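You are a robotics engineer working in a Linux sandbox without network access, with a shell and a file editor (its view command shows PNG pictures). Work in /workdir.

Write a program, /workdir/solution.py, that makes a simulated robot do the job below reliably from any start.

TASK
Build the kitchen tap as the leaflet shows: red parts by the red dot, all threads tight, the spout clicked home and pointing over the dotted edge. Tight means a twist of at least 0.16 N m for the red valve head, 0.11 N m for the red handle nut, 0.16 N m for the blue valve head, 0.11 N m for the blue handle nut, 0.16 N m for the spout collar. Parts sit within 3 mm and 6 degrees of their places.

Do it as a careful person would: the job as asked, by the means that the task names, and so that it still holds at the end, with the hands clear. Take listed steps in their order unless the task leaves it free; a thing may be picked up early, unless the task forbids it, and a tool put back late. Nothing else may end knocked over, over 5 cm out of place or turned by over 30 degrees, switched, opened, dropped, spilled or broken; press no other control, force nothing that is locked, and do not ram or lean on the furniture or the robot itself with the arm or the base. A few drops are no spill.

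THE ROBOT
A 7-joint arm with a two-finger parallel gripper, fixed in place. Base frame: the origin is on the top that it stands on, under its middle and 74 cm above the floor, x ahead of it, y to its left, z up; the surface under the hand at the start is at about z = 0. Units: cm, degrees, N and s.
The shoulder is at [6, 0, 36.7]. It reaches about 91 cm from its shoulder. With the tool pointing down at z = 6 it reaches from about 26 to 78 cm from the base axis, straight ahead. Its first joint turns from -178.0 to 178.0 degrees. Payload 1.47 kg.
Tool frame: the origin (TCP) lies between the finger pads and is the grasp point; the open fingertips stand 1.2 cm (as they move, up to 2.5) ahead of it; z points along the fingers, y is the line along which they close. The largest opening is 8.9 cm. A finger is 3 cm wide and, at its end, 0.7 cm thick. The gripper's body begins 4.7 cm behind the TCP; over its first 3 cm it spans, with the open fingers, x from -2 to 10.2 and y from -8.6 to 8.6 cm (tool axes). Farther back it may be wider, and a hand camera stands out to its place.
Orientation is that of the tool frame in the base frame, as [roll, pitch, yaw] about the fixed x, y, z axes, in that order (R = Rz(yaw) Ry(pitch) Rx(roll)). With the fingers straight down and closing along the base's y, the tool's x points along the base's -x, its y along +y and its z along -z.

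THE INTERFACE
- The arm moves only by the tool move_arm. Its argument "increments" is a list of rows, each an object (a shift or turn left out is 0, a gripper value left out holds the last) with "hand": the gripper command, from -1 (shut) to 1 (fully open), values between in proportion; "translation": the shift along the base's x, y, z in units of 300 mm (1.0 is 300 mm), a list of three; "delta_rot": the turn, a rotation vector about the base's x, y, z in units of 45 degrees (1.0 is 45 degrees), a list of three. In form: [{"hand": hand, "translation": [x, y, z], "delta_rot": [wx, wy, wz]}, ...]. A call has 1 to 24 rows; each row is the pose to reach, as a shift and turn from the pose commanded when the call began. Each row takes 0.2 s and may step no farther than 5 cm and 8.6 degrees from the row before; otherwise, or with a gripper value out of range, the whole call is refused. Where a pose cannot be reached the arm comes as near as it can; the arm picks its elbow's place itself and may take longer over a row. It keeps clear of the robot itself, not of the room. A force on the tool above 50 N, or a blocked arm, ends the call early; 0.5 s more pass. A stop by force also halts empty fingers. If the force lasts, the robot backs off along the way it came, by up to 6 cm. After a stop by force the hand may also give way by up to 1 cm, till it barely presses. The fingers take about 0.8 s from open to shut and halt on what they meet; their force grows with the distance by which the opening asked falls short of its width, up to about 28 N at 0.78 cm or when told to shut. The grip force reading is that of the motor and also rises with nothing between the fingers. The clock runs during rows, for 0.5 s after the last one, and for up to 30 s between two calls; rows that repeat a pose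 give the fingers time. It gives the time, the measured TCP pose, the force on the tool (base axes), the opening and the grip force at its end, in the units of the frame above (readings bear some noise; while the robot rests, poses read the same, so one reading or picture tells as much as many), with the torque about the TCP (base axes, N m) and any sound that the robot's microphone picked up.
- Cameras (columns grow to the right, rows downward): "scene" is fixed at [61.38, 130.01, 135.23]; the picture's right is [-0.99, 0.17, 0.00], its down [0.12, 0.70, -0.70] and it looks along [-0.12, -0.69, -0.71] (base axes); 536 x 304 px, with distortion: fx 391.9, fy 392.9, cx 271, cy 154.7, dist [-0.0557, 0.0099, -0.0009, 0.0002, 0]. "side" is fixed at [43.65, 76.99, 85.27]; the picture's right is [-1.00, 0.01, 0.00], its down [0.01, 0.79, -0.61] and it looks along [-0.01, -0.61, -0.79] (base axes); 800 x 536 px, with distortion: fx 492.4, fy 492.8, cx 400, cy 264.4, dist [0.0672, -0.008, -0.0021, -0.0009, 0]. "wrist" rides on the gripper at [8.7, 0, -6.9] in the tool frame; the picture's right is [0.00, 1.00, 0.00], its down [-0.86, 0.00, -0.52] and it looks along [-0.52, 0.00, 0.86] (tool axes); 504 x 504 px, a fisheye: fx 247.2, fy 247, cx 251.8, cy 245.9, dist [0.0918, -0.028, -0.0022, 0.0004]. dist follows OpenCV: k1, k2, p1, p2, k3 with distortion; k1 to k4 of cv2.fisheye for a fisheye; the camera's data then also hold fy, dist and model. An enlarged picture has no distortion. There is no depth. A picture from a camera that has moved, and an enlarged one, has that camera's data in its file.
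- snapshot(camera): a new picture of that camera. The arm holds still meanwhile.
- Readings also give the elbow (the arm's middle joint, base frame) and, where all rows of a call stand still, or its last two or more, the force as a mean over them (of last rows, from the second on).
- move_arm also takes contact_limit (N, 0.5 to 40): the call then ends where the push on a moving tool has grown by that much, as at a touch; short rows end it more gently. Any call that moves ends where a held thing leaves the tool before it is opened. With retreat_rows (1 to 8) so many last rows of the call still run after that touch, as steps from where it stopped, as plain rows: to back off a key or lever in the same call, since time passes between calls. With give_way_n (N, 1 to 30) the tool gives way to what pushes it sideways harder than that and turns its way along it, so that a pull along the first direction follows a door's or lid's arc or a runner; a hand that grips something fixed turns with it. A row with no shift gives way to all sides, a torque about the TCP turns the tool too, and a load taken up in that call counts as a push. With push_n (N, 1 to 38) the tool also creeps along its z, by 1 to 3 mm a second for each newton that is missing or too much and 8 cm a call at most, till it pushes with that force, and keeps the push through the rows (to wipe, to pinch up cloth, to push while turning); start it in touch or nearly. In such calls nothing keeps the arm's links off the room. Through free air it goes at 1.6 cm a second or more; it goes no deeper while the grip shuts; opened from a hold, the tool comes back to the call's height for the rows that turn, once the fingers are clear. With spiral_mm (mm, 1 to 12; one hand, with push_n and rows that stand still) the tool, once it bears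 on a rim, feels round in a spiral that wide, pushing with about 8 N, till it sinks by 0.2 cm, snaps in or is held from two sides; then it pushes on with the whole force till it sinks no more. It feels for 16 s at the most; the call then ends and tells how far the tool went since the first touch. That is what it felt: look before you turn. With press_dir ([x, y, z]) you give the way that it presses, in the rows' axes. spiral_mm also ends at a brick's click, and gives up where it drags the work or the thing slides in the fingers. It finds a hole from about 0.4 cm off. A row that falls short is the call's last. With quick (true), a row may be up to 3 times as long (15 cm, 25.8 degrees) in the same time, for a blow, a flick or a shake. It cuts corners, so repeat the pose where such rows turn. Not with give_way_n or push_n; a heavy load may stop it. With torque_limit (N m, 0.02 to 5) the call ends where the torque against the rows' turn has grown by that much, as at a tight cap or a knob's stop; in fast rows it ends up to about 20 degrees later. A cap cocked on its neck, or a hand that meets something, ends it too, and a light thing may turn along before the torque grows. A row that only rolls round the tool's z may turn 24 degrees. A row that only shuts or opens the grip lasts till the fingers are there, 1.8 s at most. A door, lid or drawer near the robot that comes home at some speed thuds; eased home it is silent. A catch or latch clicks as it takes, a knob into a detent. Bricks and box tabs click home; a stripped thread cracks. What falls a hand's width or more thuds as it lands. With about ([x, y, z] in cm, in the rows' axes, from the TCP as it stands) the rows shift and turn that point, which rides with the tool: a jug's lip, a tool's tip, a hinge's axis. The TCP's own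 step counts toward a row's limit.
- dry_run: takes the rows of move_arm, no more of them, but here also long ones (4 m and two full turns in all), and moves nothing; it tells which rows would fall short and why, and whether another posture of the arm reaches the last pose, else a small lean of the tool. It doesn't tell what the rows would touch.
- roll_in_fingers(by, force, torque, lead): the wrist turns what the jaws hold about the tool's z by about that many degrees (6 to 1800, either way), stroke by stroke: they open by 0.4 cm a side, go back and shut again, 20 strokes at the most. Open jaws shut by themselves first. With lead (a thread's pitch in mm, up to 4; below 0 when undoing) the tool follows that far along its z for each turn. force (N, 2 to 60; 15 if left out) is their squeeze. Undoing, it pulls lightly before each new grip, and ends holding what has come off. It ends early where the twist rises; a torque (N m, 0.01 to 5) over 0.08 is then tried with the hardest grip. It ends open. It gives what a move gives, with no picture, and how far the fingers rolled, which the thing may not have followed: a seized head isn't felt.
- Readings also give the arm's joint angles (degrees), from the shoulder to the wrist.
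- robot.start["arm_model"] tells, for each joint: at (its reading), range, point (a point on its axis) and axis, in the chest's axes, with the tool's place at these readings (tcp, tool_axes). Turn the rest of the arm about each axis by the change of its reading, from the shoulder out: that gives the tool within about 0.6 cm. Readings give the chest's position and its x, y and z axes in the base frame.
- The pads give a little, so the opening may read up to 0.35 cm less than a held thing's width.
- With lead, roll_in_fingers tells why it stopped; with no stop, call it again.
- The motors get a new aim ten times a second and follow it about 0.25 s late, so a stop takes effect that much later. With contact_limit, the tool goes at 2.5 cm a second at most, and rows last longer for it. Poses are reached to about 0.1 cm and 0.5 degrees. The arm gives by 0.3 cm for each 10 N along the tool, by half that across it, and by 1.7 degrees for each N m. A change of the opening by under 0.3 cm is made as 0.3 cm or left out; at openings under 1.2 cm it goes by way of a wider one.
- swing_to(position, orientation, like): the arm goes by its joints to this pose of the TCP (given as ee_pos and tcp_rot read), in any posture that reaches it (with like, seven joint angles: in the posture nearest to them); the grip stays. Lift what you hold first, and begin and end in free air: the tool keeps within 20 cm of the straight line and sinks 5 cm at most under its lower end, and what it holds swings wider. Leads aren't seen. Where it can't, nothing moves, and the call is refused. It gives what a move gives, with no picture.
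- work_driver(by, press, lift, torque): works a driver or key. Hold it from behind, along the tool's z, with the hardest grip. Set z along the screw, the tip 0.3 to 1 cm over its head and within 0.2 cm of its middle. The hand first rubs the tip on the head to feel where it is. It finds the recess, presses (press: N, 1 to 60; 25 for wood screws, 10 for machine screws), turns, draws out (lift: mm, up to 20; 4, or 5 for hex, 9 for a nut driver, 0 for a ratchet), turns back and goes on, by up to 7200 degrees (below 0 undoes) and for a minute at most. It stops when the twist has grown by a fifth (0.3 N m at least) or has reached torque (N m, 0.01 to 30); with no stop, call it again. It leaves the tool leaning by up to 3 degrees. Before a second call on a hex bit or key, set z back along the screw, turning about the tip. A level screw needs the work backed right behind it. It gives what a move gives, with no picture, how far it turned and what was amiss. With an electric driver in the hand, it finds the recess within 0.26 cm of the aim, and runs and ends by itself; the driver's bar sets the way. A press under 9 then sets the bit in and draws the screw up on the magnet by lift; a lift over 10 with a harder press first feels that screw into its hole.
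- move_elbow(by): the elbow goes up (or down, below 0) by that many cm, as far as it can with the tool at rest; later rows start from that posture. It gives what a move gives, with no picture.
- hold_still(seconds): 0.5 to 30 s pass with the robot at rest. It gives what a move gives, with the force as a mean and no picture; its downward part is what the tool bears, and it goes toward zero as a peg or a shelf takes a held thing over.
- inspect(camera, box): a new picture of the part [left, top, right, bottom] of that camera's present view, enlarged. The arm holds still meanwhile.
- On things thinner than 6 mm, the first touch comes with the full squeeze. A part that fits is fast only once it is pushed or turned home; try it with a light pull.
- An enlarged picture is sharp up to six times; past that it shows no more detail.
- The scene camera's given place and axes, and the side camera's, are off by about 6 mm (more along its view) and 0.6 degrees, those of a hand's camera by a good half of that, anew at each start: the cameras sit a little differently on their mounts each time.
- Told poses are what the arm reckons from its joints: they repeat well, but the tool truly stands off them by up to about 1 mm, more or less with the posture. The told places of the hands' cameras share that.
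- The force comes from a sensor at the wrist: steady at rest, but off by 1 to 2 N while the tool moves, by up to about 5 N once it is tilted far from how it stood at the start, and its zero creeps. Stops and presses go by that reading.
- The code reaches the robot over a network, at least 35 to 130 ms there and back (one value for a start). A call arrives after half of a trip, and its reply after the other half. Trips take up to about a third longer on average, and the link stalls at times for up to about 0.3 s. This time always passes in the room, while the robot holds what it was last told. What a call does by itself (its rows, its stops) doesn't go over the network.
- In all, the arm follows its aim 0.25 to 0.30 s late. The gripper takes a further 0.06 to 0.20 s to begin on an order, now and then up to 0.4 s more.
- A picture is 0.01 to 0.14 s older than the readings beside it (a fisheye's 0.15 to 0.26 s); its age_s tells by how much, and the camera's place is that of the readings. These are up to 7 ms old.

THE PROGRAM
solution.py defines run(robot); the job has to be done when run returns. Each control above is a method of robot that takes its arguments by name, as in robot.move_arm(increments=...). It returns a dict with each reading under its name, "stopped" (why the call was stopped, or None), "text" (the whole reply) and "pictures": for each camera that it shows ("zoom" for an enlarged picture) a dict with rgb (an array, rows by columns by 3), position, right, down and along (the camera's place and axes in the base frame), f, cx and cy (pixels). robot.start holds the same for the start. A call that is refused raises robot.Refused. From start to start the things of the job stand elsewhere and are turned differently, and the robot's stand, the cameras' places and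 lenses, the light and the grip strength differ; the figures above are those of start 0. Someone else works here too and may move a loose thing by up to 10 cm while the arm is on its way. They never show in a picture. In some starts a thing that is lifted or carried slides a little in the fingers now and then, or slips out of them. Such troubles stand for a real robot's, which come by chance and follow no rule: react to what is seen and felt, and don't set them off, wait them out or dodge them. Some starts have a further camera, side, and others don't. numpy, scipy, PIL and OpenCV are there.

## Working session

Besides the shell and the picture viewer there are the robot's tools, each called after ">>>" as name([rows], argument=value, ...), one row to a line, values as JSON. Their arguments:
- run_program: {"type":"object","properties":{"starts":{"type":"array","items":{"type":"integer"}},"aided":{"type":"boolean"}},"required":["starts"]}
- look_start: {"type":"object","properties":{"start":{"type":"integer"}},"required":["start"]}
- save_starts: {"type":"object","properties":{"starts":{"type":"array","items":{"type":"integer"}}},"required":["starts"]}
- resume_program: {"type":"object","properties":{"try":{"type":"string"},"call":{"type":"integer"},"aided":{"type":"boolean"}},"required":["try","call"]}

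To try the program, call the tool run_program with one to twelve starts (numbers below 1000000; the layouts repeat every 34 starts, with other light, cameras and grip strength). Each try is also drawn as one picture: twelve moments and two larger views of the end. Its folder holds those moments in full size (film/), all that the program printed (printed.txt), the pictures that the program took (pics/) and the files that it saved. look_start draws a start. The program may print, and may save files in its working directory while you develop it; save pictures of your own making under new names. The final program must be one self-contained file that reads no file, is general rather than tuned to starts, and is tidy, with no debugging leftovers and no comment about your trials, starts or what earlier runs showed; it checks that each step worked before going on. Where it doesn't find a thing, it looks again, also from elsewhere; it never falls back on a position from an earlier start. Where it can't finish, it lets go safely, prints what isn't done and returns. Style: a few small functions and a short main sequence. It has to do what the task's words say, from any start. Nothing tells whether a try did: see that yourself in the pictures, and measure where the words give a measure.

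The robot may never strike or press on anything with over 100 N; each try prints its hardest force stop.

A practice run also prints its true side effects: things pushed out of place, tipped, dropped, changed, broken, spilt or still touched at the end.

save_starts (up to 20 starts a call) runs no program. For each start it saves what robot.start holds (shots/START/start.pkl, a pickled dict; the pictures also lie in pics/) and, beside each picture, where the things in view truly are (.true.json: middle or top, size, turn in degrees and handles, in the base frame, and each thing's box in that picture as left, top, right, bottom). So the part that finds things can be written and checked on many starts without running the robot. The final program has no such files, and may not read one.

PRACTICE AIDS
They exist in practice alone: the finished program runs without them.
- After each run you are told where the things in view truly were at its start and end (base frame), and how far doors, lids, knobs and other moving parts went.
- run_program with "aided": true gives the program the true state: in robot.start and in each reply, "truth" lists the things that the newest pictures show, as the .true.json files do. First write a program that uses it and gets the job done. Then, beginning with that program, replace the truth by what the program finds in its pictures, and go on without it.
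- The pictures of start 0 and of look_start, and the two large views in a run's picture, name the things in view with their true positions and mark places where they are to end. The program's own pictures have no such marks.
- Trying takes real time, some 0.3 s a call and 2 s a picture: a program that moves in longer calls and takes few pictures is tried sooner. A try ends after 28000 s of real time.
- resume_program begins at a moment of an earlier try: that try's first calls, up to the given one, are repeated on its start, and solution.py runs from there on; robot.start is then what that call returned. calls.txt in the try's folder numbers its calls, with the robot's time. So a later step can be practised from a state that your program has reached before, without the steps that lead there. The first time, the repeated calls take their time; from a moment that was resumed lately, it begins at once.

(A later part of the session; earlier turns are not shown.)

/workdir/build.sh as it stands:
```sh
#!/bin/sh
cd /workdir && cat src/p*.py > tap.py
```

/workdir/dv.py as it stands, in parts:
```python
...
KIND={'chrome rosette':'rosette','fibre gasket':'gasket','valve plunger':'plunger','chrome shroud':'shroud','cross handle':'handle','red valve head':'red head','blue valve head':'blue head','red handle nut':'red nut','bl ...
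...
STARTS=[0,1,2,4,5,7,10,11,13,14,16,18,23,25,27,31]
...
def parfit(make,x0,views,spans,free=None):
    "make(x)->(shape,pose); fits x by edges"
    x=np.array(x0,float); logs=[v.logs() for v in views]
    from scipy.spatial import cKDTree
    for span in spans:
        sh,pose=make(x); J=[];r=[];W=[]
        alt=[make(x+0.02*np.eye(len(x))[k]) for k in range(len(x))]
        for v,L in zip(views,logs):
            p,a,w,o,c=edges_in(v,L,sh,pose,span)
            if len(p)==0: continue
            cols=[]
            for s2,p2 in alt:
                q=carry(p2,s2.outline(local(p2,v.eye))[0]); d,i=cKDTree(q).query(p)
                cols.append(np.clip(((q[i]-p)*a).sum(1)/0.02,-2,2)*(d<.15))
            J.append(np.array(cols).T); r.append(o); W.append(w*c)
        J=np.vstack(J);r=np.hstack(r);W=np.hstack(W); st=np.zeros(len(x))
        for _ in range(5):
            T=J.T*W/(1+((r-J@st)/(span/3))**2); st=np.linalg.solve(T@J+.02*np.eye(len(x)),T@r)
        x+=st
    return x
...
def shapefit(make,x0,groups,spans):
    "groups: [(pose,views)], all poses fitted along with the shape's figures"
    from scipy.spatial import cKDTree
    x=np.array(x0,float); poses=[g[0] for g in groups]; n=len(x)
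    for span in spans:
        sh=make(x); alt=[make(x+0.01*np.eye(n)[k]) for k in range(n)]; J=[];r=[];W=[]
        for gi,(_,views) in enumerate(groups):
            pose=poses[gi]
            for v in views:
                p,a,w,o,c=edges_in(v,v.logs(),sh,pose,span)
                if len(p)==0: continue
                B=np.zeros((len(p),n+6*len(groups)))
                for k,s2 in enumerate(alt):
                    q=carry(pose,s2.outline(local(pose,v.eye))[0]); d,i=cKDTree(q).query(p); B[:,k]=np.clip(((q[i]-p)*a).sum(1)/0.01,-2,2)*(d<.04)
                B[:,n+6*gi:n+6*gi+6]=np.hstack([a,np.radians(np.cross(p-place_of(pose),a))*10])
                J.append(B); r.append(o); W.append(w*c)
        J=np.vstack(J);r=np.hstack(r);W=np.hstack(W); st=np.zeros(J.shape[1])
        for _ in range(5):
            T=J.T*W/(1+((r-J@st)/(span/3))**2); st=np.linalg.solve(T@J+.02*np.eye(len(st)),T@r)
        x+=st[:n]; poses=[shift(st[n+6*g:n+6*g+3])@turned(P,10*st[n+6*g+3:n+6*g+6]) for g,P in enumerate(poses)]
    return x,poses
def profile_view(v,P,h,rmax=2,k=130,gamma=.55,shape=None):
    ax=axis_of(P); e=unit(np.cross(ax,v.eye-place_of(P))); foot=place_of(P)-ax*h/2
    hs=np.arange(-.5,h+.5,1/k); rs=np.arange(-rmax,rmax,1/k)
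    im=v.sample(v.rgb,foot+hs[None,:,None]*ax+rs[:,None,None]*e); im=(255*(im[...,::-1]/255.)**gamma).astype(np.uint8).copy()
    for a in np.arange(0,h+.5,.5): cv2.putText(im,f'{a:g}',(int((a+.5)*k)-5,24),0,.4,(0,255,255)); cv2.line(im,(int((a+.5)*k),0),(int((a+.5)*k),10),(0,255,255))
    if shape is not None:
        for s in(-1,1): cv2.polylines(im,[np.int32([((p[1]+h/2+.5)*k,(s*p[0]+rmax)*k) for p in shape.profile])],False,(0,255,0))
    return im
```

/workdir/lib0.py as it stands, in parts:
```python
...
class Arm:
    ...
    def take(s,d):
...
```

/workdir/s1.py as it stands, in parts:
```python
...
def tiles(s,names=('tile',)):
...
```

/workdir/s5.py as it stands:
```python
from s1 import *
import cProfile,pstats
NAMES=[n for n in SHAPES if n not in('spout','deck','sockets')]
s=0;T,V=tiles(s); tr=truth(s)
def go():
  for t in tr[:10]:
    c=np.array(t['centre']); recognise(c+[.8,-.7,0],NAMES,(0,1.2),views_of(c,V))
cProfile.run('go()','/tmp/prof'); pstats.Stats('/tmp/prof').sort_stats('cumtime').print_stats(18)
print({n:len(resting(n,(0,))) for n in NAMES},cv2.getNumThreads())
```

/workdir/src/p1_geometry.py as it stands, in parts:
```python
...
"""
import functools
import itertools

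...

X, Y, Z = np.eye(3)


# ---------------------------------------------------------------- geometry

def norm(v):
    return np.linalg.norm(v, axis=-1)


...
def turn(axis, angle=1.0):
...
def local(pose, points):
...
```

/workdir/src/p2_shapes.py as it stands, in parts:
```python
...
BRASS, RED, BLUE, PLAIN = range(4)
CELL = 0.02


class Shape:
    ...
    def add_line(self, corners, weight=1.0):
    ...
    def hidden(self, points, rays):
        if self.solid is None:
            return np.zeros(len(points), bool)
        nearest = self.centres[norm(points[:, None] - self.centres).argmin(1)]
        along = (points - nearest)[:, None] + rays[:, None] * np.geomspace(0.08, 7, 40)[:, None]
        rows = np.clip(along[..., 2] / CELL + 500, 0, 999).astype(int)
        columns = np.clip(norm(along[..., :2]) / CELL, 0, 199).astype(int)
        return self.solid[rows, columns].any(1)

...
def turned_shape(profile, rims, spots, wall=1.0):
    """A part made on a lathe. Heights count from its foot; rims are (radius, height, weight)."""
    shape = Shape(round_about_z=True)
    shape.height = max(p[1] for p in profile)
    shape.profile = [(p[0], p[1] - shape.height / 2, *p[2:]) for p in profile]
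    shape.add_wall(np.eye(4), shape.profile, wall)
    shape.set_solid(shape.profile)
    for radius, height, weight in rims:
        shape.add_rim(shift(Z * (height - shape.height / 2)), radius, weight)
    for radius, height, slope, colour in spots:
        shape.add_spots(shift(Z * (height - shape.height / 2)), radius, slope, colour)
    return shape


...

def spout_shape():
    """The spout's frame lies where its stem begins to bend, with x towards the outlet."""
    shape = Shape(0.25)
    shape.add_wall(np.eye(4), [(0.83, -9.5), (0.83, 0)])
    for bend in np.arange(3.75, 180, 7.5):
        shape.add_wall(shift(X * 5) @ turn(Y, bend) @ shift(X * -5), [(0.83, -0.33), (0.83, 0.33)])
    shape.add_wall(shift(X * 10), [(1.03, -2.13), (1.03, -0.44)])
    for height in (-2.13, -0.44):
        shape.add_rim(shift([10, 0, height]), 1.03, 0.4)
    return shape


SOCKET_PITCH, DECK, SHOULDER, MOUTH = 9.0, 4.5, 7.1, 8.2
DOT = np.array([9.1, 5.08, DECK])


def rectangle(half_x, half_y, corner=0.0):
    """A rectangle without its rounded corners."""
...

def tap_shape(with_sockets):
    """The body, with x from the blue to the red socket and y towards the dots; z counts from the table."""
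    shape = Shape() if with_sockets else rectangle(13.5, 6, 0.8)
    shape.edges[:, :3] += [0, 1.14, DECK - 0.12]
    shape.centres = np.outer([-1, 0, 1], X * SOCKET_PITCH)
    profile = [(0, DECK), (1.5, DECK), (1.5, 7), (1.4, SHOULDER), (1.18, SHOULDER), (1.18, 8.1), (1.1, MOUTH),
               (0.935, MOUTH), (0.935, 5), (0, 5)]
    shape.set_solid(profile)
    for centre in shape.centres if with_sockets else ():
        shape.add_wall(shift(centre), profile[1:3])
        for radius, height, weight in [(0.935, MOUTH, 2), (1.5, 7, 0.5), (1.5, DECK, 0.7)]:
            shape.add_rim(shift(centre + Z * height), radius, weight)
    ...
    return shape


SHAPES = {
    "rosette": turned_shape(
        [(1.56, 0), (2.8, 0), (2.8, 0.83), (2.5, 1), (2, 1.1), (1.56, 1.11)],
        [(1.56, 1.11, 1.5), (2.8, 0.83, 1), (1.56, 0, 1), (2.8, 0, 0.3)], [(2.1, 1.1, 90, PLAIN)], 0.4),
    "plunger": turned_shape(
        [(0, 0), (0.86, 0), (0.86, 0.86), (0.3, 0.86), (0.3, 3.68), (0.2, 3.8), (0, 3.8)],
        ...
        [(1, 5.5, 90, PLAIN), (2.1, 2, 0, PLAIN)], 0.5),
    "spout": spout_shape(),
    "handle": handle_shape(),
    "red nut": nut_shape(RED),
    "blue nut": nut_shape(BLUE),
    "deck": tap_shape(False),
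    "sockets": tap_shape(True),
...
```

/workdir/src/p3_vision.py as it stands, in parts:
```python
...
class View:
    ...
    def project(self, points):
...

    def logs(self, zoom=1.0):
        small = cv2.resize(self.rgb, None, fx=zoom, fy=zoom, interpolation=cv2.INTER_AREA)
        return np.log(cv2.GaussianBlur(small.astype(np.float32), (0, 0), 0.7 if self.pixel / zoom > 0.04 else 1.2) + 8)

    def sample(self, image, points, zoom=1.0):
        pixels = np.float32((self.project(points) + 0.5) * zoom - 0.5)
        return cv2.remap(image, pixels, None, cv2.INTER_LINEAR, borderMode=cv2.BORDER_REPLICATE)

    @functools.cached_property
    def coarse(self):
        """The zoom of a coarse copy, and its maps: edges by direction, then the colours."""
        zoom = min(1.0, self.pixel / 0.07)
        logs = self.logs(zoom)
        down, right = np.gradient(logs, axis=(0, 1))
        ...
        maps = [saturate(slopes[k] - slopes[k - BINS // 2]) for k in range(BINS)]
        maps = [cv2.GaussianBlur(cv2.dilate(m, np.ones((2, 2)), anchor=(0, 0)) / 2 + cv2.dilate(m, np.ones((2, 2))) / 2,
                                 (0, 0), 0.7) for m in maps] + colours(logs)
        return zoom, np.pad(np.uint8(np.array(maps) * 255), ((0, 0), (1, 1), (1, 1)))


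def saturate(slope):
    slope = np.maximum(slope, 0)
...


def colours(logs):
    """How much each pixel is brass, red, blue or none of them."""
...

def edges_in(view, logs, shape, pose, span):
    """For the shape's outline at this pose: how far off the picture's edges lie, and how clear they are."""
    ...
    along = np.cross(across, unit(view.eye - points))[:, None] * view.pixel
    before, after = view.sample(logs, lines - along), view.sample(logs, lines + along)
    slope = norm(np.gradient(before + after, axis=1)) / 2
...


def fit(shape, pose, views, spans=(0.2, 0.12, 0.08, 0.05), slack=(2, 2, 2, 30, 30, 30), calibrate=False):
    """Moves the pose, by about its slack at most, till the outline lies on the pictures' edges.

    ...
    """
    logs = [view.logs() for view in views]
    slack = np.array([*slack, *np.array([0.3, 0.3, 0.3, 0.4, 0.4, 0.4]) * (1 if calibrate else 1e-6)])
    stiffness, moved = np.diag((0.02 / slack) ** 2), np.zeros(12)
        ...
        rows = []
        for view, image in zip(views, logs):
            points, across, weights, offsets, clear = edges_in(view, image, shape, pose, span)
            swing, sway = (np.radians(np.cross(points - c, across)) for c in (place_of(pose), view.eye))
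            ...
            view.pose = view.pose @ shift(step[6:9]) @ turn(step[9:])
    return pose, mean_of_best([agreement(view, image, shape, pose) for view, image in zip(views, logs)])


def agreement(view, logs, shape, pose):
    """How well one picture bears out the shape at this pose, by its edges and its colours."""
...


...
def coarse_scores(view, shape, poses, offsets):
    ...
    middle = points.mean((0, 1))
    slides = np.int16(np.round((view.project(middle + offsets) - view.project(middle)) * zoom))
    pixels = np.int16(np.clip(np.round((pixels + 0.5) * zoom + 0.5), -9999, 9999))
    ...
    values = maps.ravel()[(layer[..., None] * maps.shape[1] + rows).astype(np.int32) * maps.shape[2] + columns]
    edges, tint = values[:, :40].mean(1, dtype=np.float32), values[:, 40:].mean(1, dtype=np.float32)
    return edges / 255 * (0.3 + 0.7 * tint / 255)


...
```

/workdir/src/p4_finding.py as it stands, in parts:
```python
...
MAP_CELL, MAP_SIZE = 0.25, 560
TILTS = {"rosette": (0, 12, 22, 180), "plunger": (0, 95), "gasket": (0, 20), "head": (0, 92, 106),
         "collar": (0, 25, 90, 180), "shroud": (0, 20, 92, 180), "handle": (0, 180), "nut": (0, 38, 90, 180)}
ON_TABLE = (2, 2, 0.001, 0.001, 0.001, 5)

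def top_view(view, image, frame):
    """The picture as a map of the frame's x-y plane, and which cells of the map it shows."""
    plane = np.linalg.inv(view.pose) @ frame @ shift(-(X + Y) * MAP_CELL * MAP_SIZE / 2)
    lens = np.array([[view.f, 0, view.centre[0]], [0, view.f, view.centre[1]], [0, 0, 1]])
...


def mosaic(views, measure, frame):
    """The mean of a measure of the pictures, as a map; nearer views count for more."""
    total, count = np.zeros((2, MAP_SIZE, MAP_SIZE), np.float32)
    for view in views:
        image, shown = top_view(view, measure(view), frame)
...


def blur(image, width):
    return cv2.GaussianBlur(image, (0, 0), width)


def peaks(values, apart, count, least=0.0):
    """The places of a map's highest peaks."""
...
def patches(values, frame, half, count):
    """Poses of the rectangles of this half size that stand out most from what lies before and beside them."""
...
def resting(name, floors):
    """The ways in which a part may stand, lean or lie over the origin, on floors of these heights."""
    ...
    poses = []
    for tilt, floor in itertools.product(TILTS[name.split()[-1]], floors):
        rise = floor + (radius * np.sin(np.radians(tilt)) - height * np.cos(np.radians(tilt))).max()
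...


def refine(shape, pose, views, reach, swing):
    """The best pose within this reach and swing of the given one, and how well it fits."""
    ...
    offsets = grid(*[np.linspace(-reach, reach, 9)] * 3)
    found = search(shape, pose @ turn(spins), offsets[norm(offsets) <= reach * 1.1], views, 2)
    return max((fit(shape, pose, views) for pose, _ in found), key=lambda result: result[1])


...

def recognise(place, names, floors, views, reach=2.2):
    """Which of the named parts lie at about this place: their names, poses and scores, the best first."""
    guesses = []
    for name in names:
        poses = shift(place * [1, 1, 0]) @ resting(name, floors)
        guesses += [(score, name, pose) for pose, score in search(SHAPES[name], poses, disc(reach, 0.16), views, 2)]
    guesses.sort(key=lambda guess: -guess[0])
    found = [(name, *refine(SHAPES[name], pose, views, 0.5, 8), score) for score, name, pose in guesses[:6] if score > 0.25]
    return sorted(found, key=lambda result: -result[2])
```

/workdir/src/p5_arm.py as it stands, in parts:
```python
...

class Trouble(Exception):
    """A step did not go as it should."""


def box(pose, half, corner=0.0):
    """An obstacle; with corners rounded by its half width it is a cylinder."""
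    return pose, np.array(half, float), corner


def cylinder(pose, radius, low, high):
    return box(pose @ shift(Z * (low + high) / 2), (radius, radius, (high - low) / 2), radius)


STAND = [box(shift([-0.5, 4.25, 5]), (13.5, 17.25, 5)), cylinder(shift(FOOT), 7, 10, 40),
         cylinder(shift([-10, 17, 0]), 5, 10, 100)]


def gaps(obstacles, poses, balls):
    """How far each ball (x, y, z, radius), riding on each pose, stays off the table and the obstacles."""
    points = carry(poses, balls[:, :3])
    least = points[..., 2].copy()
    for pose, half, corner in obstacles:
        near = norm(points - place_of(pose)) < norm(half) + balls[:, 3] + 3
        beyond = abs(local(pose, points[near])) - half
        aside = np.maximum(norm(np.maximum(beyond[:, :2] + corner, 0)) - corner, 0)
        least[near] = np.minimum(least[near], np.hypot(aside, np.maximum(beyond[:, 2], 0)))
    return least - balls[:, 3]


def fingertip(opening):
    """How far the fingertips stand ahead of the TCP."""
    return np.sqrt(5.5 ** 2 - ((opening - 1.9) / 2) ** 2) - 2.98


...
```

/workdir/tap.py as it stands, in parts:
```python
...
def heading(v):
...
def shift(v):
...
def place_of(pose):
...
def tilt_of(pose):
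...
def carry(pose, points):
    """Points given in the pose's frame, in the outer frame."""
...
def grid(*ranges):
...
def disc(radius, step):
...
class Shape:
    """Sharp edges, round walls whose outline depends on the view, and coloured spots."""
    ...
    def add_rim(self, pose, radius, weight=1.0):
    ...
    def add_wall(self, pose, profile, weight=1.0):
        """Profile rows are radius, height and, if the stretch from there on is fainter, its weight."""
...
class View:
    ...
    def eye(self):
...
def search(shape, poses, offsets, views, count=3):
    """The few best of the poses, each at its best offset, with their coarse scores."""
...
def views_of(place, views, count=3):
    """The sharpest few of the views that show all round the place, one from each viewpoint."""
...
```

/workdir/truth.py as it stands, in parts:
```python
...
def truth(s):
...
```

```bash
cd /workdir && ./py - <<'E'
p='src/p1_geometry.py'; s=open(p).read()
s=s.replace("    return np.linalg.norm(v, axis=-1)\n","    return np.sqrt(np.einsum(\"...i,...i\", v, v))\n")
open(p,'w').write(s)
p='src/p2_shapes.py'; s=open(p).read()
s=s.replace("np.geomspace(0.08, 7, 40)[:, None]","RAY_STEPS")
s=s.replace("CELL = 0.02\n","CELL = 0.02\nRAY_STEPS = np.geomspace(0.08, 6, 24)[:, None]\n")
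open(p,'w').write(s)
p='src/p3_vision.py'; s=open(p).read()
old=s[s.index("    slides = np.int16"):s.index("    edges, tint =")]
s=s.replace(old,'''    strides = [1, maps.shape[2]]
    slides = np.int32(np.round((view.project(middle + offsets) - view.project(middle)) * zoom) @ strides)
    cells = np.clip(np.round((pixels + 0.5) * zoom - 0.5), 0, np.array(maps.shape[:0:-1]) - 1) @ strides
    values = maps.take(np.int32(layer * maps[0].size + cells)[..., None] + slides, mode="clip")
''')
s=s.replace("values[:, :40].mean(1, dtype=np.float32), values[:, 40:].mean(1, dtype=np.float32)","values[:, :40].sum(1, np.uint16) / 40, values[:, 40:].sum(1, np.uint16) / 12")
s=s.replace("np.pad(np.uint8(np.array(maps) * 255), ((0, 0), (1, 1), (1, 1)))","np.uint8(np.array(maps) * 255)")
old=s[s.index("    def logs(self"):s.index("    @functools.cached_property")]
s=s.replace(old,'''    def logs(self, zoom=1.0):
        small = cv2.resize(self.rgb, None, fx=zoom, fy=zoom, interpolation=cv2.INTER_AREA)
        return np.log(blur(np.float32(small), 0.7 if self.pixel / zoom > 0.04 else 1.2) + 8)

    @functools.cached_property
    def packed_logs(self):
        return np.int16(self.logs() * 4096)

    def sample(self, points):
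        pixels = np.float32(self.project(points))
        return cv2.remap(self.packed_logs, pixels, None, cv2.INTER_LINEAR, borderMode=cv2.BORDER_REPLICATE) / 4096

''')
s=s.replace('''def saturate(slope):''','''def blur(image, width):
    return cv2.GaussianBlur(image, (0, 0), width)


def saturate(slope):''')
s=s.replace('''[cv2.GaussianBlur(cv2.dilate(m, np.ones((2, 2)), anchor=(0, 0)) / 2 + cv2.dilate(m, np.ones((2, 2))) / 2,
                                 (0, 0), 0.7) for m in maps] + colours(logs)''','''[blur(cv2.dilate(m, np.ones((2, 2)), anchor=(0, 0)) + cv2.dilate(m, np.ones((2, 2))), 0.7) / 2
                for m in maps] + colours(logs)''')
s=s.replace("def edges_in(view, logs, shape","def edges_in(view, shape").replace("view.sample(logs, ","view.sample(")
s=s.replace("    logs = [view.logs() for view in views]\n","").replace("for view, image in zip(views, logs):","for view in views:").replace("edges_in(view, image, ","edges_in(view, ")
s=s.replace("[agreement(view, image, shape, pose) for view, image in zip(views, logs)]","[agreement(view, shape, pose) for view in views]").replace("def agreement(view, logs, shape","def agreement(view, shape").replace("edges_in(view, logs, ","edges_in(view, ")
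open(p,'w').write(s)
p='src/p4_finding.py'; s=open(p).read()
s=s.replace('''def blur(image, width):
    return cv2.GaussianBlur(image, (0, 0), width)


''','')
s=s.replace('''pose @ turn(spins), offsets[norm(offsets) <= reach * 1.1], views, 2)
    return max((fit(shape, pose, views) for pose, _ in found), key=lambda result: result[1])''','''pose @ turn(spins), offsets[norm(offsets) <= reach * 1.1], views, 1)
    return fit(shape, found[0][0], views, (0.15, 0.08, 0.05))''')
s=s.replace("guesses[:6] if score > 0.25","guesses[:4] if score > 0.5")
open(p,'w').write(s)
p='dv.py'; s=open(p).read()
s=s.replace("edges_in(v,L,","edges_in(v,").replace("edges_in(v,v.logs(),","edges_in(v,").replace("im=v.sample(v.rgb,foot+hs[None,:,None]*ax+rs[:,None,None]*e)","im=cv2.remap(v.rgb,np.float32(v.project(foot+hs[None,:,None]*ax+rs[:,None,None]*e)),None,1)")
open(p,'w').write(s)
E
./build.sh; ./py s5.py | cut -c1-130 | tail -24|head -16
```

```text
   List reduced from 204 to 18 due to restriction <18>

   ncalls  tottime  percall  cumtime  percall filename:lineno(function)
        1    0.000    0.000   12.901   12.901 {built-in method builtins.exec}
        1    0.000    0.000   12.901   12.901 <string>:1(<module>)
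        1    0.001    0.001   12.901   12.901 /workdir/s5.py:5(go)
       10    0.010    0.001   12.860    1.286 /workdir/tap.py:621(recognise)
      138    0.042    0.000   10.478    0.076 /workdir/tap.py:485(search)
      414    0.795    0.002   10.111    0.024 /workdir/tap.py:463(coarse_scores)
      414    3.538    0.009    3.538    0.009 {method 'take' of 'numpy.ndarray' objects}
       16    1.410    0.088    3.470    0.217 /workdir/tap.py:351(coarse)
       38    0.004    0.000    2.381    0.063 /workdir/tap.py:604(refine)
     1112    0.285    0.000    1.736    0.002 /workdir/tap.py:163(outline)
       38    0.084    0.002    1.735    0.046 /workdir/tap.py:404(fit)
      456    0.137    0.000    1.432    0.003 /workdir/tap.py:381(edges_in)
```

```bash
cd /workdir && cat > s6.py <<'E'
from s1 import *
stem=Shape(.25,True); stem.add_wall(np.eye(4),[(.83,-9.8),(.83,1)]); stem.add_rim(shift(-Z*10),.9)
sp=SHAPES['spout']; out=[]
for s in STARTS:
    T,V=tiles(s); Ti=np.linalg.inv(T); t0=time.time()
    g=[]
    for c in carry(T,grid(np.arange(-48,49,3.),np.arange(-9,24,3.),[14.68])):
        vs=views_of(c-Z*6,V,4)
        if len(vs)>1: g+=search(stem,shift(c)[None],disc(2.1,.15),vs,1)
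    g.sort(key=lambda x:-x[1]); t1=time.time()
    rank=[k for k,(P,sc) in enumerate(g) if norm(place_of(Ti@P)[:2]-[-39.5,-1.5])<2][:1]
    res=[]
    for P,sc in g[:12]:
        vs=views_of(place_of(P)-Z*3,V,4)
        if len(vs)<2: continue
        (P2,s2),=search(sp,P@turn(Z,np.arange(0,360,3.)),disc(.6,.15),vs,1)
        res.append((*fit(sp,P2,vs,(.5,.3,.15,.08),(1,1,.05,2,2,10)),s2,vs))
    res.sort(key=lambda r:-r[1]); P=Ti@res[0][0]
    print(s,rank,len(res[0][3]),place_of(P),round(heading(P[:3,0])),round(tilt_of(P),1),[(round(r[1],2),round(float(r[2]),2),int(place_of(Ti@r[0])[0])) for r in res[:3]],round(t1-t0,1),round(time.time()-t1,1))
E
./py s6.py
```

```text
0 [0] 3 [-38.36  -1.17  14.47] 90 1.6 [(0.55, 0.69, -38), (0.55, 0.71, -38), (0.55, 0.67, -38)] 8.4 0.8
1 [0] 3 [-38.14  -1.53  14.75] 92 1.6 [(0.48, 0.69, -38), (0.48, 0.65, -38), (0.47, 0.68, -38)] 6.8 0.9
2 [0] 3 [-38.39  -1.43  14.64] 90 0.3 [(0.45, 0.68, -38), (0.45, 0.68, -38), (0.45, 0.63, -38)] 7.8 0.6
4 [0] 3 [-38.27  -1.25  14.78] 90 1.7 [(0.55, 0.67, -38), (0.55, 0.73, -38), (0.55, 0.73, -38)] 5.3 0.5
5 [0] 2 [-38.53  -1.26  14.72] 89 1.5 [(0.45, 0.7, -38), (0.45, 0.67, -38), (0.42, 0.67, -38)] 4.7 0.4
7 [0] 3 [-38.47  -1.03  14.69] 90 1.9 [(0.6, 0.76, -38), (0.58, 0.76, -38), (0.58, 0.67, -38)] 5.1 0.7
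10 [10] 2 [-41.57  -0.99  14.59] 89 1.4 [(0.57, 0.67, -41), (0.57, 0.71, -41), (0.33, 0.53, -23)] 5.4 0.5
11 [0] 2 [-38.42  -1.23  14.6 ] 90 1.8 [(0.5, 0.71, -38), (0.33, 0.48, -36), (0.32, 0.51, 29)] 6.2 0.9
13 [0] 2 [-38.31  -1.41  14.69] 90 1.7 [(0.58, 0.69, -38), (0.33, 0.6, -39), (0.32, 0.64, -39)] 8.4 0.7
14 [0] 3 [-38.27  -1.3   14.58] 91 2.3 [(0.54, 0.67, -38), (0.53, 0.69, -38), (0.53, 0.69, -38)] 7.6 0.6
16 [0] 2 [-38.39  -1.17  14.71] 90 1.6 [(0.52, 0.71, -38), (0.34, 0.45, -36), (0.33, 0.56, -38)] 7.6 0.8
18 [0] 2 [-38.39  -1.19  14.71] 90 1.9 [(0.56, 0.7, -38), (0.56, 0.66, -38), (0.56, 0.64, -38)] 7.7 0.8
23 [0] 3 [-38.28  -1.22  14.69] 98 1.5 [(0.52, 0.64, -38), (0.52, 0.61, -38), (0.46, 0.59, -38)] 5.0 0.6
25 [0] 3 [-38.3   -1.51  14.79] 90 1.6 [(0.55, 0.7, -38), (0.55, 0.69, -38), (0.55, 0.68, -38)] 5.1 0.4
27 [0] 2 [-38.31  -1.22  14.69] 90 1.9 [(0.59, 0.71, -38), (0.59, 0.74, -38), (0.3, 0.5, -19)] 4.9 0.4
31 [0] 3 [-38.84  -1.67  14.77] 89 2.1 [(0.64, 0.7, -38), (0.63, 0.68, -38), (0.36, 0.53, -41)] 5.7 0.5
```

```bash
cd /workdir && ./py - <<'E'
p='src/p1_geometry.py'; s=open(p).read()
s=s.replace("import functools\n","import collections\nimport dataclasses\nimport functools\n")
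s=s.replace("X, Y, Z = np.eye(3)\n",'''X, Y, Z = np.eye(3)
FLAT = X + Y
inverse = np.linalg.inv


class Trouble(Exception):
    """A step did not go as it should."""
''')
s+='''

def box(pose, half, corner=0.0):
    """An obstacle; with corners rounded by its half width it is a cylinder."""
    return pose, np.array(half, float), corner


def cylinder(pose, radius, low, high):
    return box(pose @ shift(Z * (low + high) / 2), (radius, radius, (high - low) / 2), radius)


def distances(obstacles, points, within=3.0):
    """How far the points lie from the nearest obstacle; beyond the given range it may be infinite."""
    least = np.full(points.shape[:-1], np.inf)
    for pose, half, corner in obstacles:
        near = norm(points - place_of(pose)) < norm(half) + within
        beyond = abs(local(pose, points[near])) - half
        aside = np.maximum(norm(np.maximum(beyond[:, :2] + corner, 0)) - corner, 0)
        least[near] = np.minimum(least[near], np.hypot(aside, np.maximum(beyond[:, 2], 0)))
    return least


def gaps(obstacles, poses, balls):
    """How far each ball (x, y, z, radius), riding on each pose, stays off the table and the obstacles."""
    points = carry(poses, balls[:, :3])
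    return np.minimum(points[..., 2], distances(obstacles, points, balls[:, 3] + 3)) - balls[:, 3]
'''
open(p,'w').write(s)

p='src/p2_shapes.py'; s=open(p).read()
s=s.replace('''    shape.height = max(p[1] for p in profile)
    shape.profile = [(p[0], p[1] - shape.height / 2, *p[2:]) for p in profile]''','''    shape.foot = -max(p[1] for p in profile) / 2
    shape.profile = [(p[0], p[1] + shape.foot, *p[2:]) for p in profile]''')
s=s.replace("(height - shape.height / 2)","(height + shape.foot)")
old=s[s.index("def spout_shape"):s.index("SOCKET_PITCH, DECK")]
s=s.replace(old,'''def spout_bend(angle):
    return shift(X * 5) @ turn(Y, angle) @ shift(X * -5)


def spout_shape(stem_only):
    """The spout's frame lies where its stem begins to bend, with x towards the outlet."""
    shape = Shape(0.25, stem_only)
    shape.foot = -13.5
    shape.add_wall(np.eye(4), [(0.83, -9.7), (0.83, 0)])
    if stem_only:
        shape.add_rim(shift(Z * -10), 0.9)
        return shape
    for angle in np.arange(3.75, 180, 7.5):
        shape.add_wall(spout_bend(angle), [(0.83, -0.33), (0.83, 0.33)])
    shape.add_wall(shift(X * 10), [(1.03, -2.13), (1.03, -0.44)])
    for height in (-2.13, -0.44):
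        shape.add_rim(shift([10, 0, height]), 1.03, 0.4)
    return shape


''')
s=s.replace("SOCKET_PITCH, DECK, SHOULDER, MOUTH = 9.0, 4.5, 7.1, 8.2","SOCKET_PITCH, DECK, SHOULDER, MOUTH = 9.0, 4.5, 7.1, 8.2\nBOARD = np.array([13, 12, 1.2])\nLEAFLET_LEAN = turn(X, 29)")
s=s.replace('''def tap_shape(''','''def leaflet_shape():
    shape = Shape(0.5)
    shape.add_line(carry(LEAFLET_LEAN, np.array([(-21, 0, 30), (-21, 0, 0), (21, 0, 0), (21, 0, 30)])))
    return shape


def tap_shape(''')
s=s.replace('''    "spout": spout_shape(),
''','').replace('''    "deck": tap_shape(False),''','''    "spout": spout_shape(False),
    "stem": spout_shape(True),
    "board": rectangle(*BOARD[:2], 1.5),
    "leaflet": leaflet_shape(),
    "deck": tap_shape(False),''')
s+='''


# ---------------------------------------------------------------- how the parts go together

@dataclasses.dataclass
class Kind:
    """Heights on the tap are those of the part's foot, counted from the table."""
    bulk: list  # cylinders round the part: radius, from and to which height
    tilts: tuple  # at which tilts it may come to rest
    grips: list  # width, height on the part, and depth between the fingers
    entry: float  # where it first meets the tap
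    caught: float  # from where on it may be let go
    seat: float  # where it ends
    probe: tuple  # the opening at which the fingertips land on it, and at which height on it
    twist: float = 0  # N m to which it is screwed down
    lead: float = 0  # mm by which its thread sinks in a turn


HEAD = Kind([(1.6, 0, 2.7), (1.1, 2.7, 3.6), (0.55, 3.6, 6.6)], (0, 92, 106), [(3.2, 1.85, 0.7)],
            9.7, 8.4, 7.4, (0, 6.6), 0.22, 2)
NUT = Kind([(1.13, 0, 1.6)], (0, 38, 90, 180), [(2.26, 0.7, 0.45)], 14, 13.9, 13.1, (0, 1.6), 0.15, 1)
KINDS = {
    "rosette": Kind([(2.8, 0, 1.1)], (0, 12, 22, 180), [(5.6, 0.65, 0.55)], MOUTH, 6.7, 4.55, (4, 1.1)),
    "plunger": Kind([(0.86, 0, 0.86), (0.3, 0.86, 3.8)], (0, 95), [(0.6, 3.4, 0.7)], MOUTH, 7, 5.9, (0, 3.8)),
    "gasket": Kind([(1.5, 0, 0.3)], (0, 20), [(3, 0.25, 0.45)], MOUTH, 7.85, 7.15, (2.6, 0.3)),
    "collar": Kind([(1.8, 0, 1.88)], (0, 25, 90, 180), [(3.6, 0.7, 0.5)], MOUTH, 8.4, 7.4, (0, 1.88), 0.22, 2),
    "blue head": HEAD,
    "red head": HEAD,
    "shroud": Kind([(2.14, 0, 5.5)], (0, 20, 92, 180), [(4.2, 2.8, 0.8)], 14, 7.6, 5.85, (1.5, 5.5)),
    "handle": Kind([(2.8, 0.4, 1.6)], (0, 180), [(4.4, 0.95, 0.7)], 14, 12.6, 11.5, (1.3, 1.6)),
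    "blue nut": NUT,
    "red nut": NUT,
    "spout": Kind([(0.83, 0, 13.5)], (0,), [(1.66, 13.5, 0.5), (1.66, 10, 1)], 9.3, 8.5, 6, (0, 19.3)),
}
BLUE_SIDE, MIDDLE, RED_SIDE = -1, 0, 1
LEAFLET = [
    ("rosette", BLUE_SIDE), ("rosette", MIDDLE), ("rosette", RED_SIDE),
    ("plunger", BLUE_SIDE), ("plunger", RED_SIDE),
    ("gasket", BLUE_SIDE), ("gasket", MIDDLE), ("gasket", RED_SIDE),
    ("collar", MIDDLE), ("blue head", BLUE_SIDE), ("red head", RED_SIDE),
    ("shroud", BLUE_SIDE), ("shroud", RED_SIDE),
    ("handle", BLUE_SIDE), ("handle", RED_SIDE),
    ("blue nut", BLUE_SIDE), ("red nut", RED_SIDE),
    ("spout", MIDDLE),
]


@dataclasses.dataclass(eq=False)
class Thing:
    name: str
    pose: np.ndarray
    score: float = 1.0

    def obstacles(self):
        if self.name == "handle":
            return [box(self.pose @ turn(Z, 45), (2.15, 2.15, 0.8), 0.5)]
        foot = self.pose @ shift(Z * SHAPES[self.name].foot)
        bends = np.arange(15, 200, 30) if self.name == "spout" else ()
        return ([cylinder(foot, *piece) for piece in KINDS[self.name].bulk]
                + [cylinder(self.pose @ spout_bend(angle), 0.9, -1.4, 1.4) for angle in bends])

    def balls(self):
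        """Balls along the axes of its obstacles."""
        return np.array([[*carry(pose, Z[None] * height)[0], half[0]] for pose, half, _ in self.obstacles()
                         for height in np.linspace(-1, 1, int(half[2]) + 2) * max(half[2] - half[0], 0)])
'''
open(p,'w').write(s)

p='src/p4_finding.py'; s=open(p).read()
i=s.index('TILTS = {'); j=s.index('ON_TABLE = (2'); s=s[:i]+s[j:]
s=s.replace("TILTS[name.split()[-1]]","KINDS[name].tilts").replace("np.linalg.inv(","inverse(").replace("shift(-(X + Y) *","shift(-FLAT *")
s=s[:s.index('def recognise')]+'''def recognise(place, names, floors, views, reach=2.2):
    """Which of the named parts may lie at about this place."""
    guesses = []
    for name in names:
        poses = shift(place * FLAT) @ resting(name, floors)
        guesses += [Thing(name, *guess) for guess in search(SHAPES[name], poses, disc(reach, 0.16), views, 2)]
    guesses.sort(key=lambda guess: -evidence(guess, 0.4))
    return [Thing(guess.name, *refine(SHAPES[guess.name], guess.pose, views, 0.5, 8))
            for guess in guesses[:4] if guess.score > 0.5]


def evidence(thing, by_chance=0.22):
    """A large outline is less likely than a small one to fit by chance."""
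    return (thing.score - by_chance) * np.sqrt(norm(SHAPES[thing.name].walls[:, [2, 6]]).max())


def overlap(thing, obstacles):
    balls = thing.balls()
    return (distances(obstacles, balls[:, :3]) < 0.4 * balls[:, 3]).any()


def spout_in(views, boards):
    """The spout, standing in its block on one of the boards."""
    stems = []
    for board, offset in itertools.product(boards, grid(*[np.arange(-12, 13, 3)] * 2, [-SHAPES["spout"].foot])):
        pose = board @ shift(offset)
        near = views_of(place_of(pose) - Z * 5, views, 4)
        stems += [(*search(SHAPES["stem"], pose[None], disc(2.1, 0.15), near, 1)[0], near)] if len(near) > 1 else []
    found = [spout_at(pose, 0.6, near) for pose, _, near in sorted(stems, key=lambda stem: -stem[1])[:14]]
    return max(found, key=lambda thing: thing.score, default=None)


def spout_at(pose, reach, views):
    (pose, _), = search(SHAPES["spout"], pose @ turn(Z, np.arange(0, 360, 3)), disc(reach, 0.15), views, 1)
    return Thing("spout", *fit(SHAPES["spout"], pose, views, (0.5, 0.3, 0.15, 0.08, 0.05), (1, 1, 0.05, 2, 2, 10)))


STAND = [box(shift([-0.5, 4.25, 5]), (13.5, 17.25, 5)), cylinder(shift(X * 6), 7, 10, 40),
         cylinder(shift([-10, 17, 0]), 5, 10, 100)]


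class Bench:
    """What is known of the table: the tap, the fixtures round it, and the parts."""

    def __init__(self, tap):
        self.tap, self.boards, self.loose, self.fitted = tap, [], [], []
        self.floors = [box(tap @ shift([0, 1.14, DECK / 2]), (13.5, 6, DECK / 2))]
        self.fixtures = list(STAND)
        for side in (BLUE_SIDE, MIDDLE, RED_SIDE):
            self.fixtures += [cylinder(self.socket(side), 1.45, DECK, 7), cylinder(self.socket(side), 1.15, 7, MOUTH)]

    def socket(self, side):
        return self.tap @ shift(X * side * SOCKET_PITCH)

    def seat(self, name, side):
        return self.socket(side) @ shift(Z * (KINDS[name].seat - SHAPES[name].foot)) @ turn(Z, 90)

    def obstacles(self, without=None):
        things = [thing for thing in self.loose + self.fitted if thing is not without]
        return self.floors + self.fixtures + [obstacle for thing in things for obstacle in thing.obstacles()]

    def wanted(self):
        """How many of each part are not yet on the tap."""
        return collections.Counter(name for name, _ in LEAFLET[len(self.fitted):])

    def floor_heights(self, points):
        heights = np.zeros(len(points))
        for pose, half, _ in self.floors:
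            over = (abs(local(pose, points)) < half)[:, :2].all(1)
            heights[over] = np.maximum(heights[over], pose[2, 3] + half[2])
        return heights

    def recognise(self, place, views, reach=2.2):
        floors = set(self.floor_heights(place + disc(3.5, 0.5)).round(1))
        found = recognise(place, self.wanted().keys() - {"spout"}, floors, views, reach)
        solid = self.fixtures + [obstacle for thing in self.fitted for obstacle in thing.obstacles()]
        return [thing for thing in found if not overlap(thing, solid)]

    def add_fixtures(self, views):
        """Finds the boards, the leaflet and the spout's block; tells whether all are there."""
        level = self.tap @ shift(Z * BOARD[2])
        boards = [fit(SHAPES["board"], pose, views, (0.4, 0.2, 0.1), ON_TABLE)[0]
                  for pose in patches(mosaic(views, darker_wood, level), level, BOARD[:2], 2)]
        feet = patches(mosaic(views, paper, self.tap), self.tap, (21, 1.25), 5)
        sheets = [fit(SHAPES["leaflet"], foot @ shift(Y * 1.25), views, (1, 0.5, 0.25, 0.1), ON_TABLE) for foot in feet]
        spout = spout_in(views, boards)
        print('sheets', [(place_of(inverse(self.tap) @ p)[:2], round(s, 2)) for p, s in sheets], 'spout', spout.score)  #D
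        if not sheets or spout is None or spout.score < 0.38:
            return False
        sheet, _ = max(sheets, key=lambda result: result[1])
        wall = self.tap @ shift([0, local(self.tap, place_of(sheet))[1] - 30, 50])
        block = shift(place_of(spout.pose @ shift(Z * -12)) * FLAT + Z * 3) @ turn(Z, heading(spout.pose[:3, 0]))
        self.boards, self.loose = boards, [spout]
        self.floors += [box(board @ shift(-Z * BOARD[2] / 2), BOARD * [1, 1, 0.5], 1.5) for board in boards]
        self.fixtures += [box(sheet @ LEAFLET_LEAN @ shift([0, -1, 15]), (21.5, 1.5, 15.5)), box(wall, (100, 10, 50)),
                          box(sheet @ shift([0, -10, 2]), (21.5, 8, 2)), box(block, (2.3, 2.3, 1.7)),
                          box(sheet @ shift([0, -14, 8]), (21.5, 4, 8))]
        return True

    def add_rail(self):
        """Gaskets that lie above a board lie on a rail along it."""
        for board in self.boards:
            places = [local(board, place_of(thing.pose)) for thing in self.loose if thing.name == "gasket"]
            across = [place[1] for place in places if (abs(place[:2]) < BOARD[:2]).all() and place[2] > 0.55]
            if across:
                self.floors.append(box(board @ shift([0, np.median(across), 0.4]), (11.7, 0.7, 0.4)))

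    def list_parts(self, views):
        """Works through the restless places on the table till all parts are surely found."""
        level = self.tap @ shift(Z * 1.5)
        cells = carry(level, (grid(*[np.arange(MAP_SIZE)] * 2, [MAP_SIZE / 2])[:, [1, 0, 2]] - MAP_SIZE / 2) * MAP_CELL)
        cells = cells.reshape(MAP_SIZE, MAP_SIZE, 3)
        interest = mosaic(views, unrest, level) * (blur(mosaic(views, blue_cloth, level), 10) < 0.25)
        interest *= (distances(self.fixtures, cells) > 0.7) & (distances(self.fixtures, cells + Z * 6) > 0)
        interest *= (abs(local(self.tap, cells)[..., :2] - [0, 10]) < [56, 32]).all(-1)
        spout, guesses = [thing for thing in self.loose if thing.name == "spout"], []
        for count in range(90):
            place = cells[np.unravel_index(interest.argmax(), interest.shape)]
            near = views_of(place, views)
            guesses += self.recognise(place, near) if len(near) > 1 else []
            self.loose = spout + self.likeliest(guesses)
            sure = [thing for thing in self.loose if evidence(thing) > 0.28]
            interest *= (norm(cells - place) > 2.3) & (distances([o for t in sure for o in t.obstacles()], cells) > 0.8)
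            if count > 2 * len(self.loose) and len(sure) == self.wanted().total():
                break
        print('places', count, 'guesses', len(guesses))  #D
        self.guesses = guesses  #D

    def likeliest(self, guesses):
        """The best of the guesses that go together, no more of a kind than the leaflet has."""
        wanted, chosen = self.wanted(), []
        for guess in sorted(guesses, key=lambda guess: -evidence(guess)):
            if wanted[guess.name] > 0 and evidence(guess) > 0.1 and not any(
                    overlap(guess, other.obstacles()) for other in chosen if norm(place_of(guess.pose - other.pose)) < 6):
                wanted[guess.name] -= 1
                chosen.append(guess)
        return chosen
'''
open(p,'w').write(s)
p='src/p5_arm.py'; s=open(p).read()
i=s.index('class Trouble'); j=s.index('def fingertip'); s=s[:i]+s[j:]
open(p,'w').write(s)
E
./build.sh; cat > s7.py <<'E'
from s1 import *
for s in map(int,sys.argv[1:]):
    T,V=tiles(s); tr=truth(s); t0=time.time(); b=Bench(T); print('START',s,end=' ')
    ok=b.add_fixtures(V); t1=time.time(); b.list_parts(V); b.add_rail()
    left=list(b.loose[1:]); ev=[]
    for t in tr:
        k=KIND[t['name']]; m=[x for x in left if x.name==k and norm(place_of(x.pose)-t['centre'])<1]
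        if m and abs(tilt_of(m[0].pose)-t['tilt'])>20: print('   tilt',k,t['tilt'],round(tilt_of(m[0].pose)))
        if m: left.remove(m[0]); ev.append(evidence(m[0]))
        else: print('   MISS',k,local(T,np.array(t['centre'])),t['tilt'],len(views_of(np.array(t['centre']),V)),[(g.name,round(evidence(g),2)) for g in b.guesses if norm(place_of(g.pose)-t['centre'])<2.5][:5])
    rest=[evidence(g) for g in b.guesses if all(norm(place_of(g.pose-x.pose))>4 for x in b.loose)]
    print('   ',ok,'extra',[(x.name,local(T,place_of(x.pose)).round(),round(float(evidence(x)),2)) for x in left],'low',np.sort(ev)[:3],'false',np.sort(rest)[::-1][:2],round(t1-t0),round(time.time()-t1))
    pickle.dump(b,open(f'bench{s}.pkl','wb'))
E
(./py s7.py 0 1 2 4 5 7 10 11 > a.txt 2>&1 &) ; ./py s7.py 13 14 16 18 23 25 27 31 > b.txt 2>&1; sleep 20; cat a.txt b.txt | sed 's/np.float64//g;s/array//g'
```

```text
Still running in the background as job /tmp/bash_jobs.1000/7f80d138e25b (pid 3492).
```

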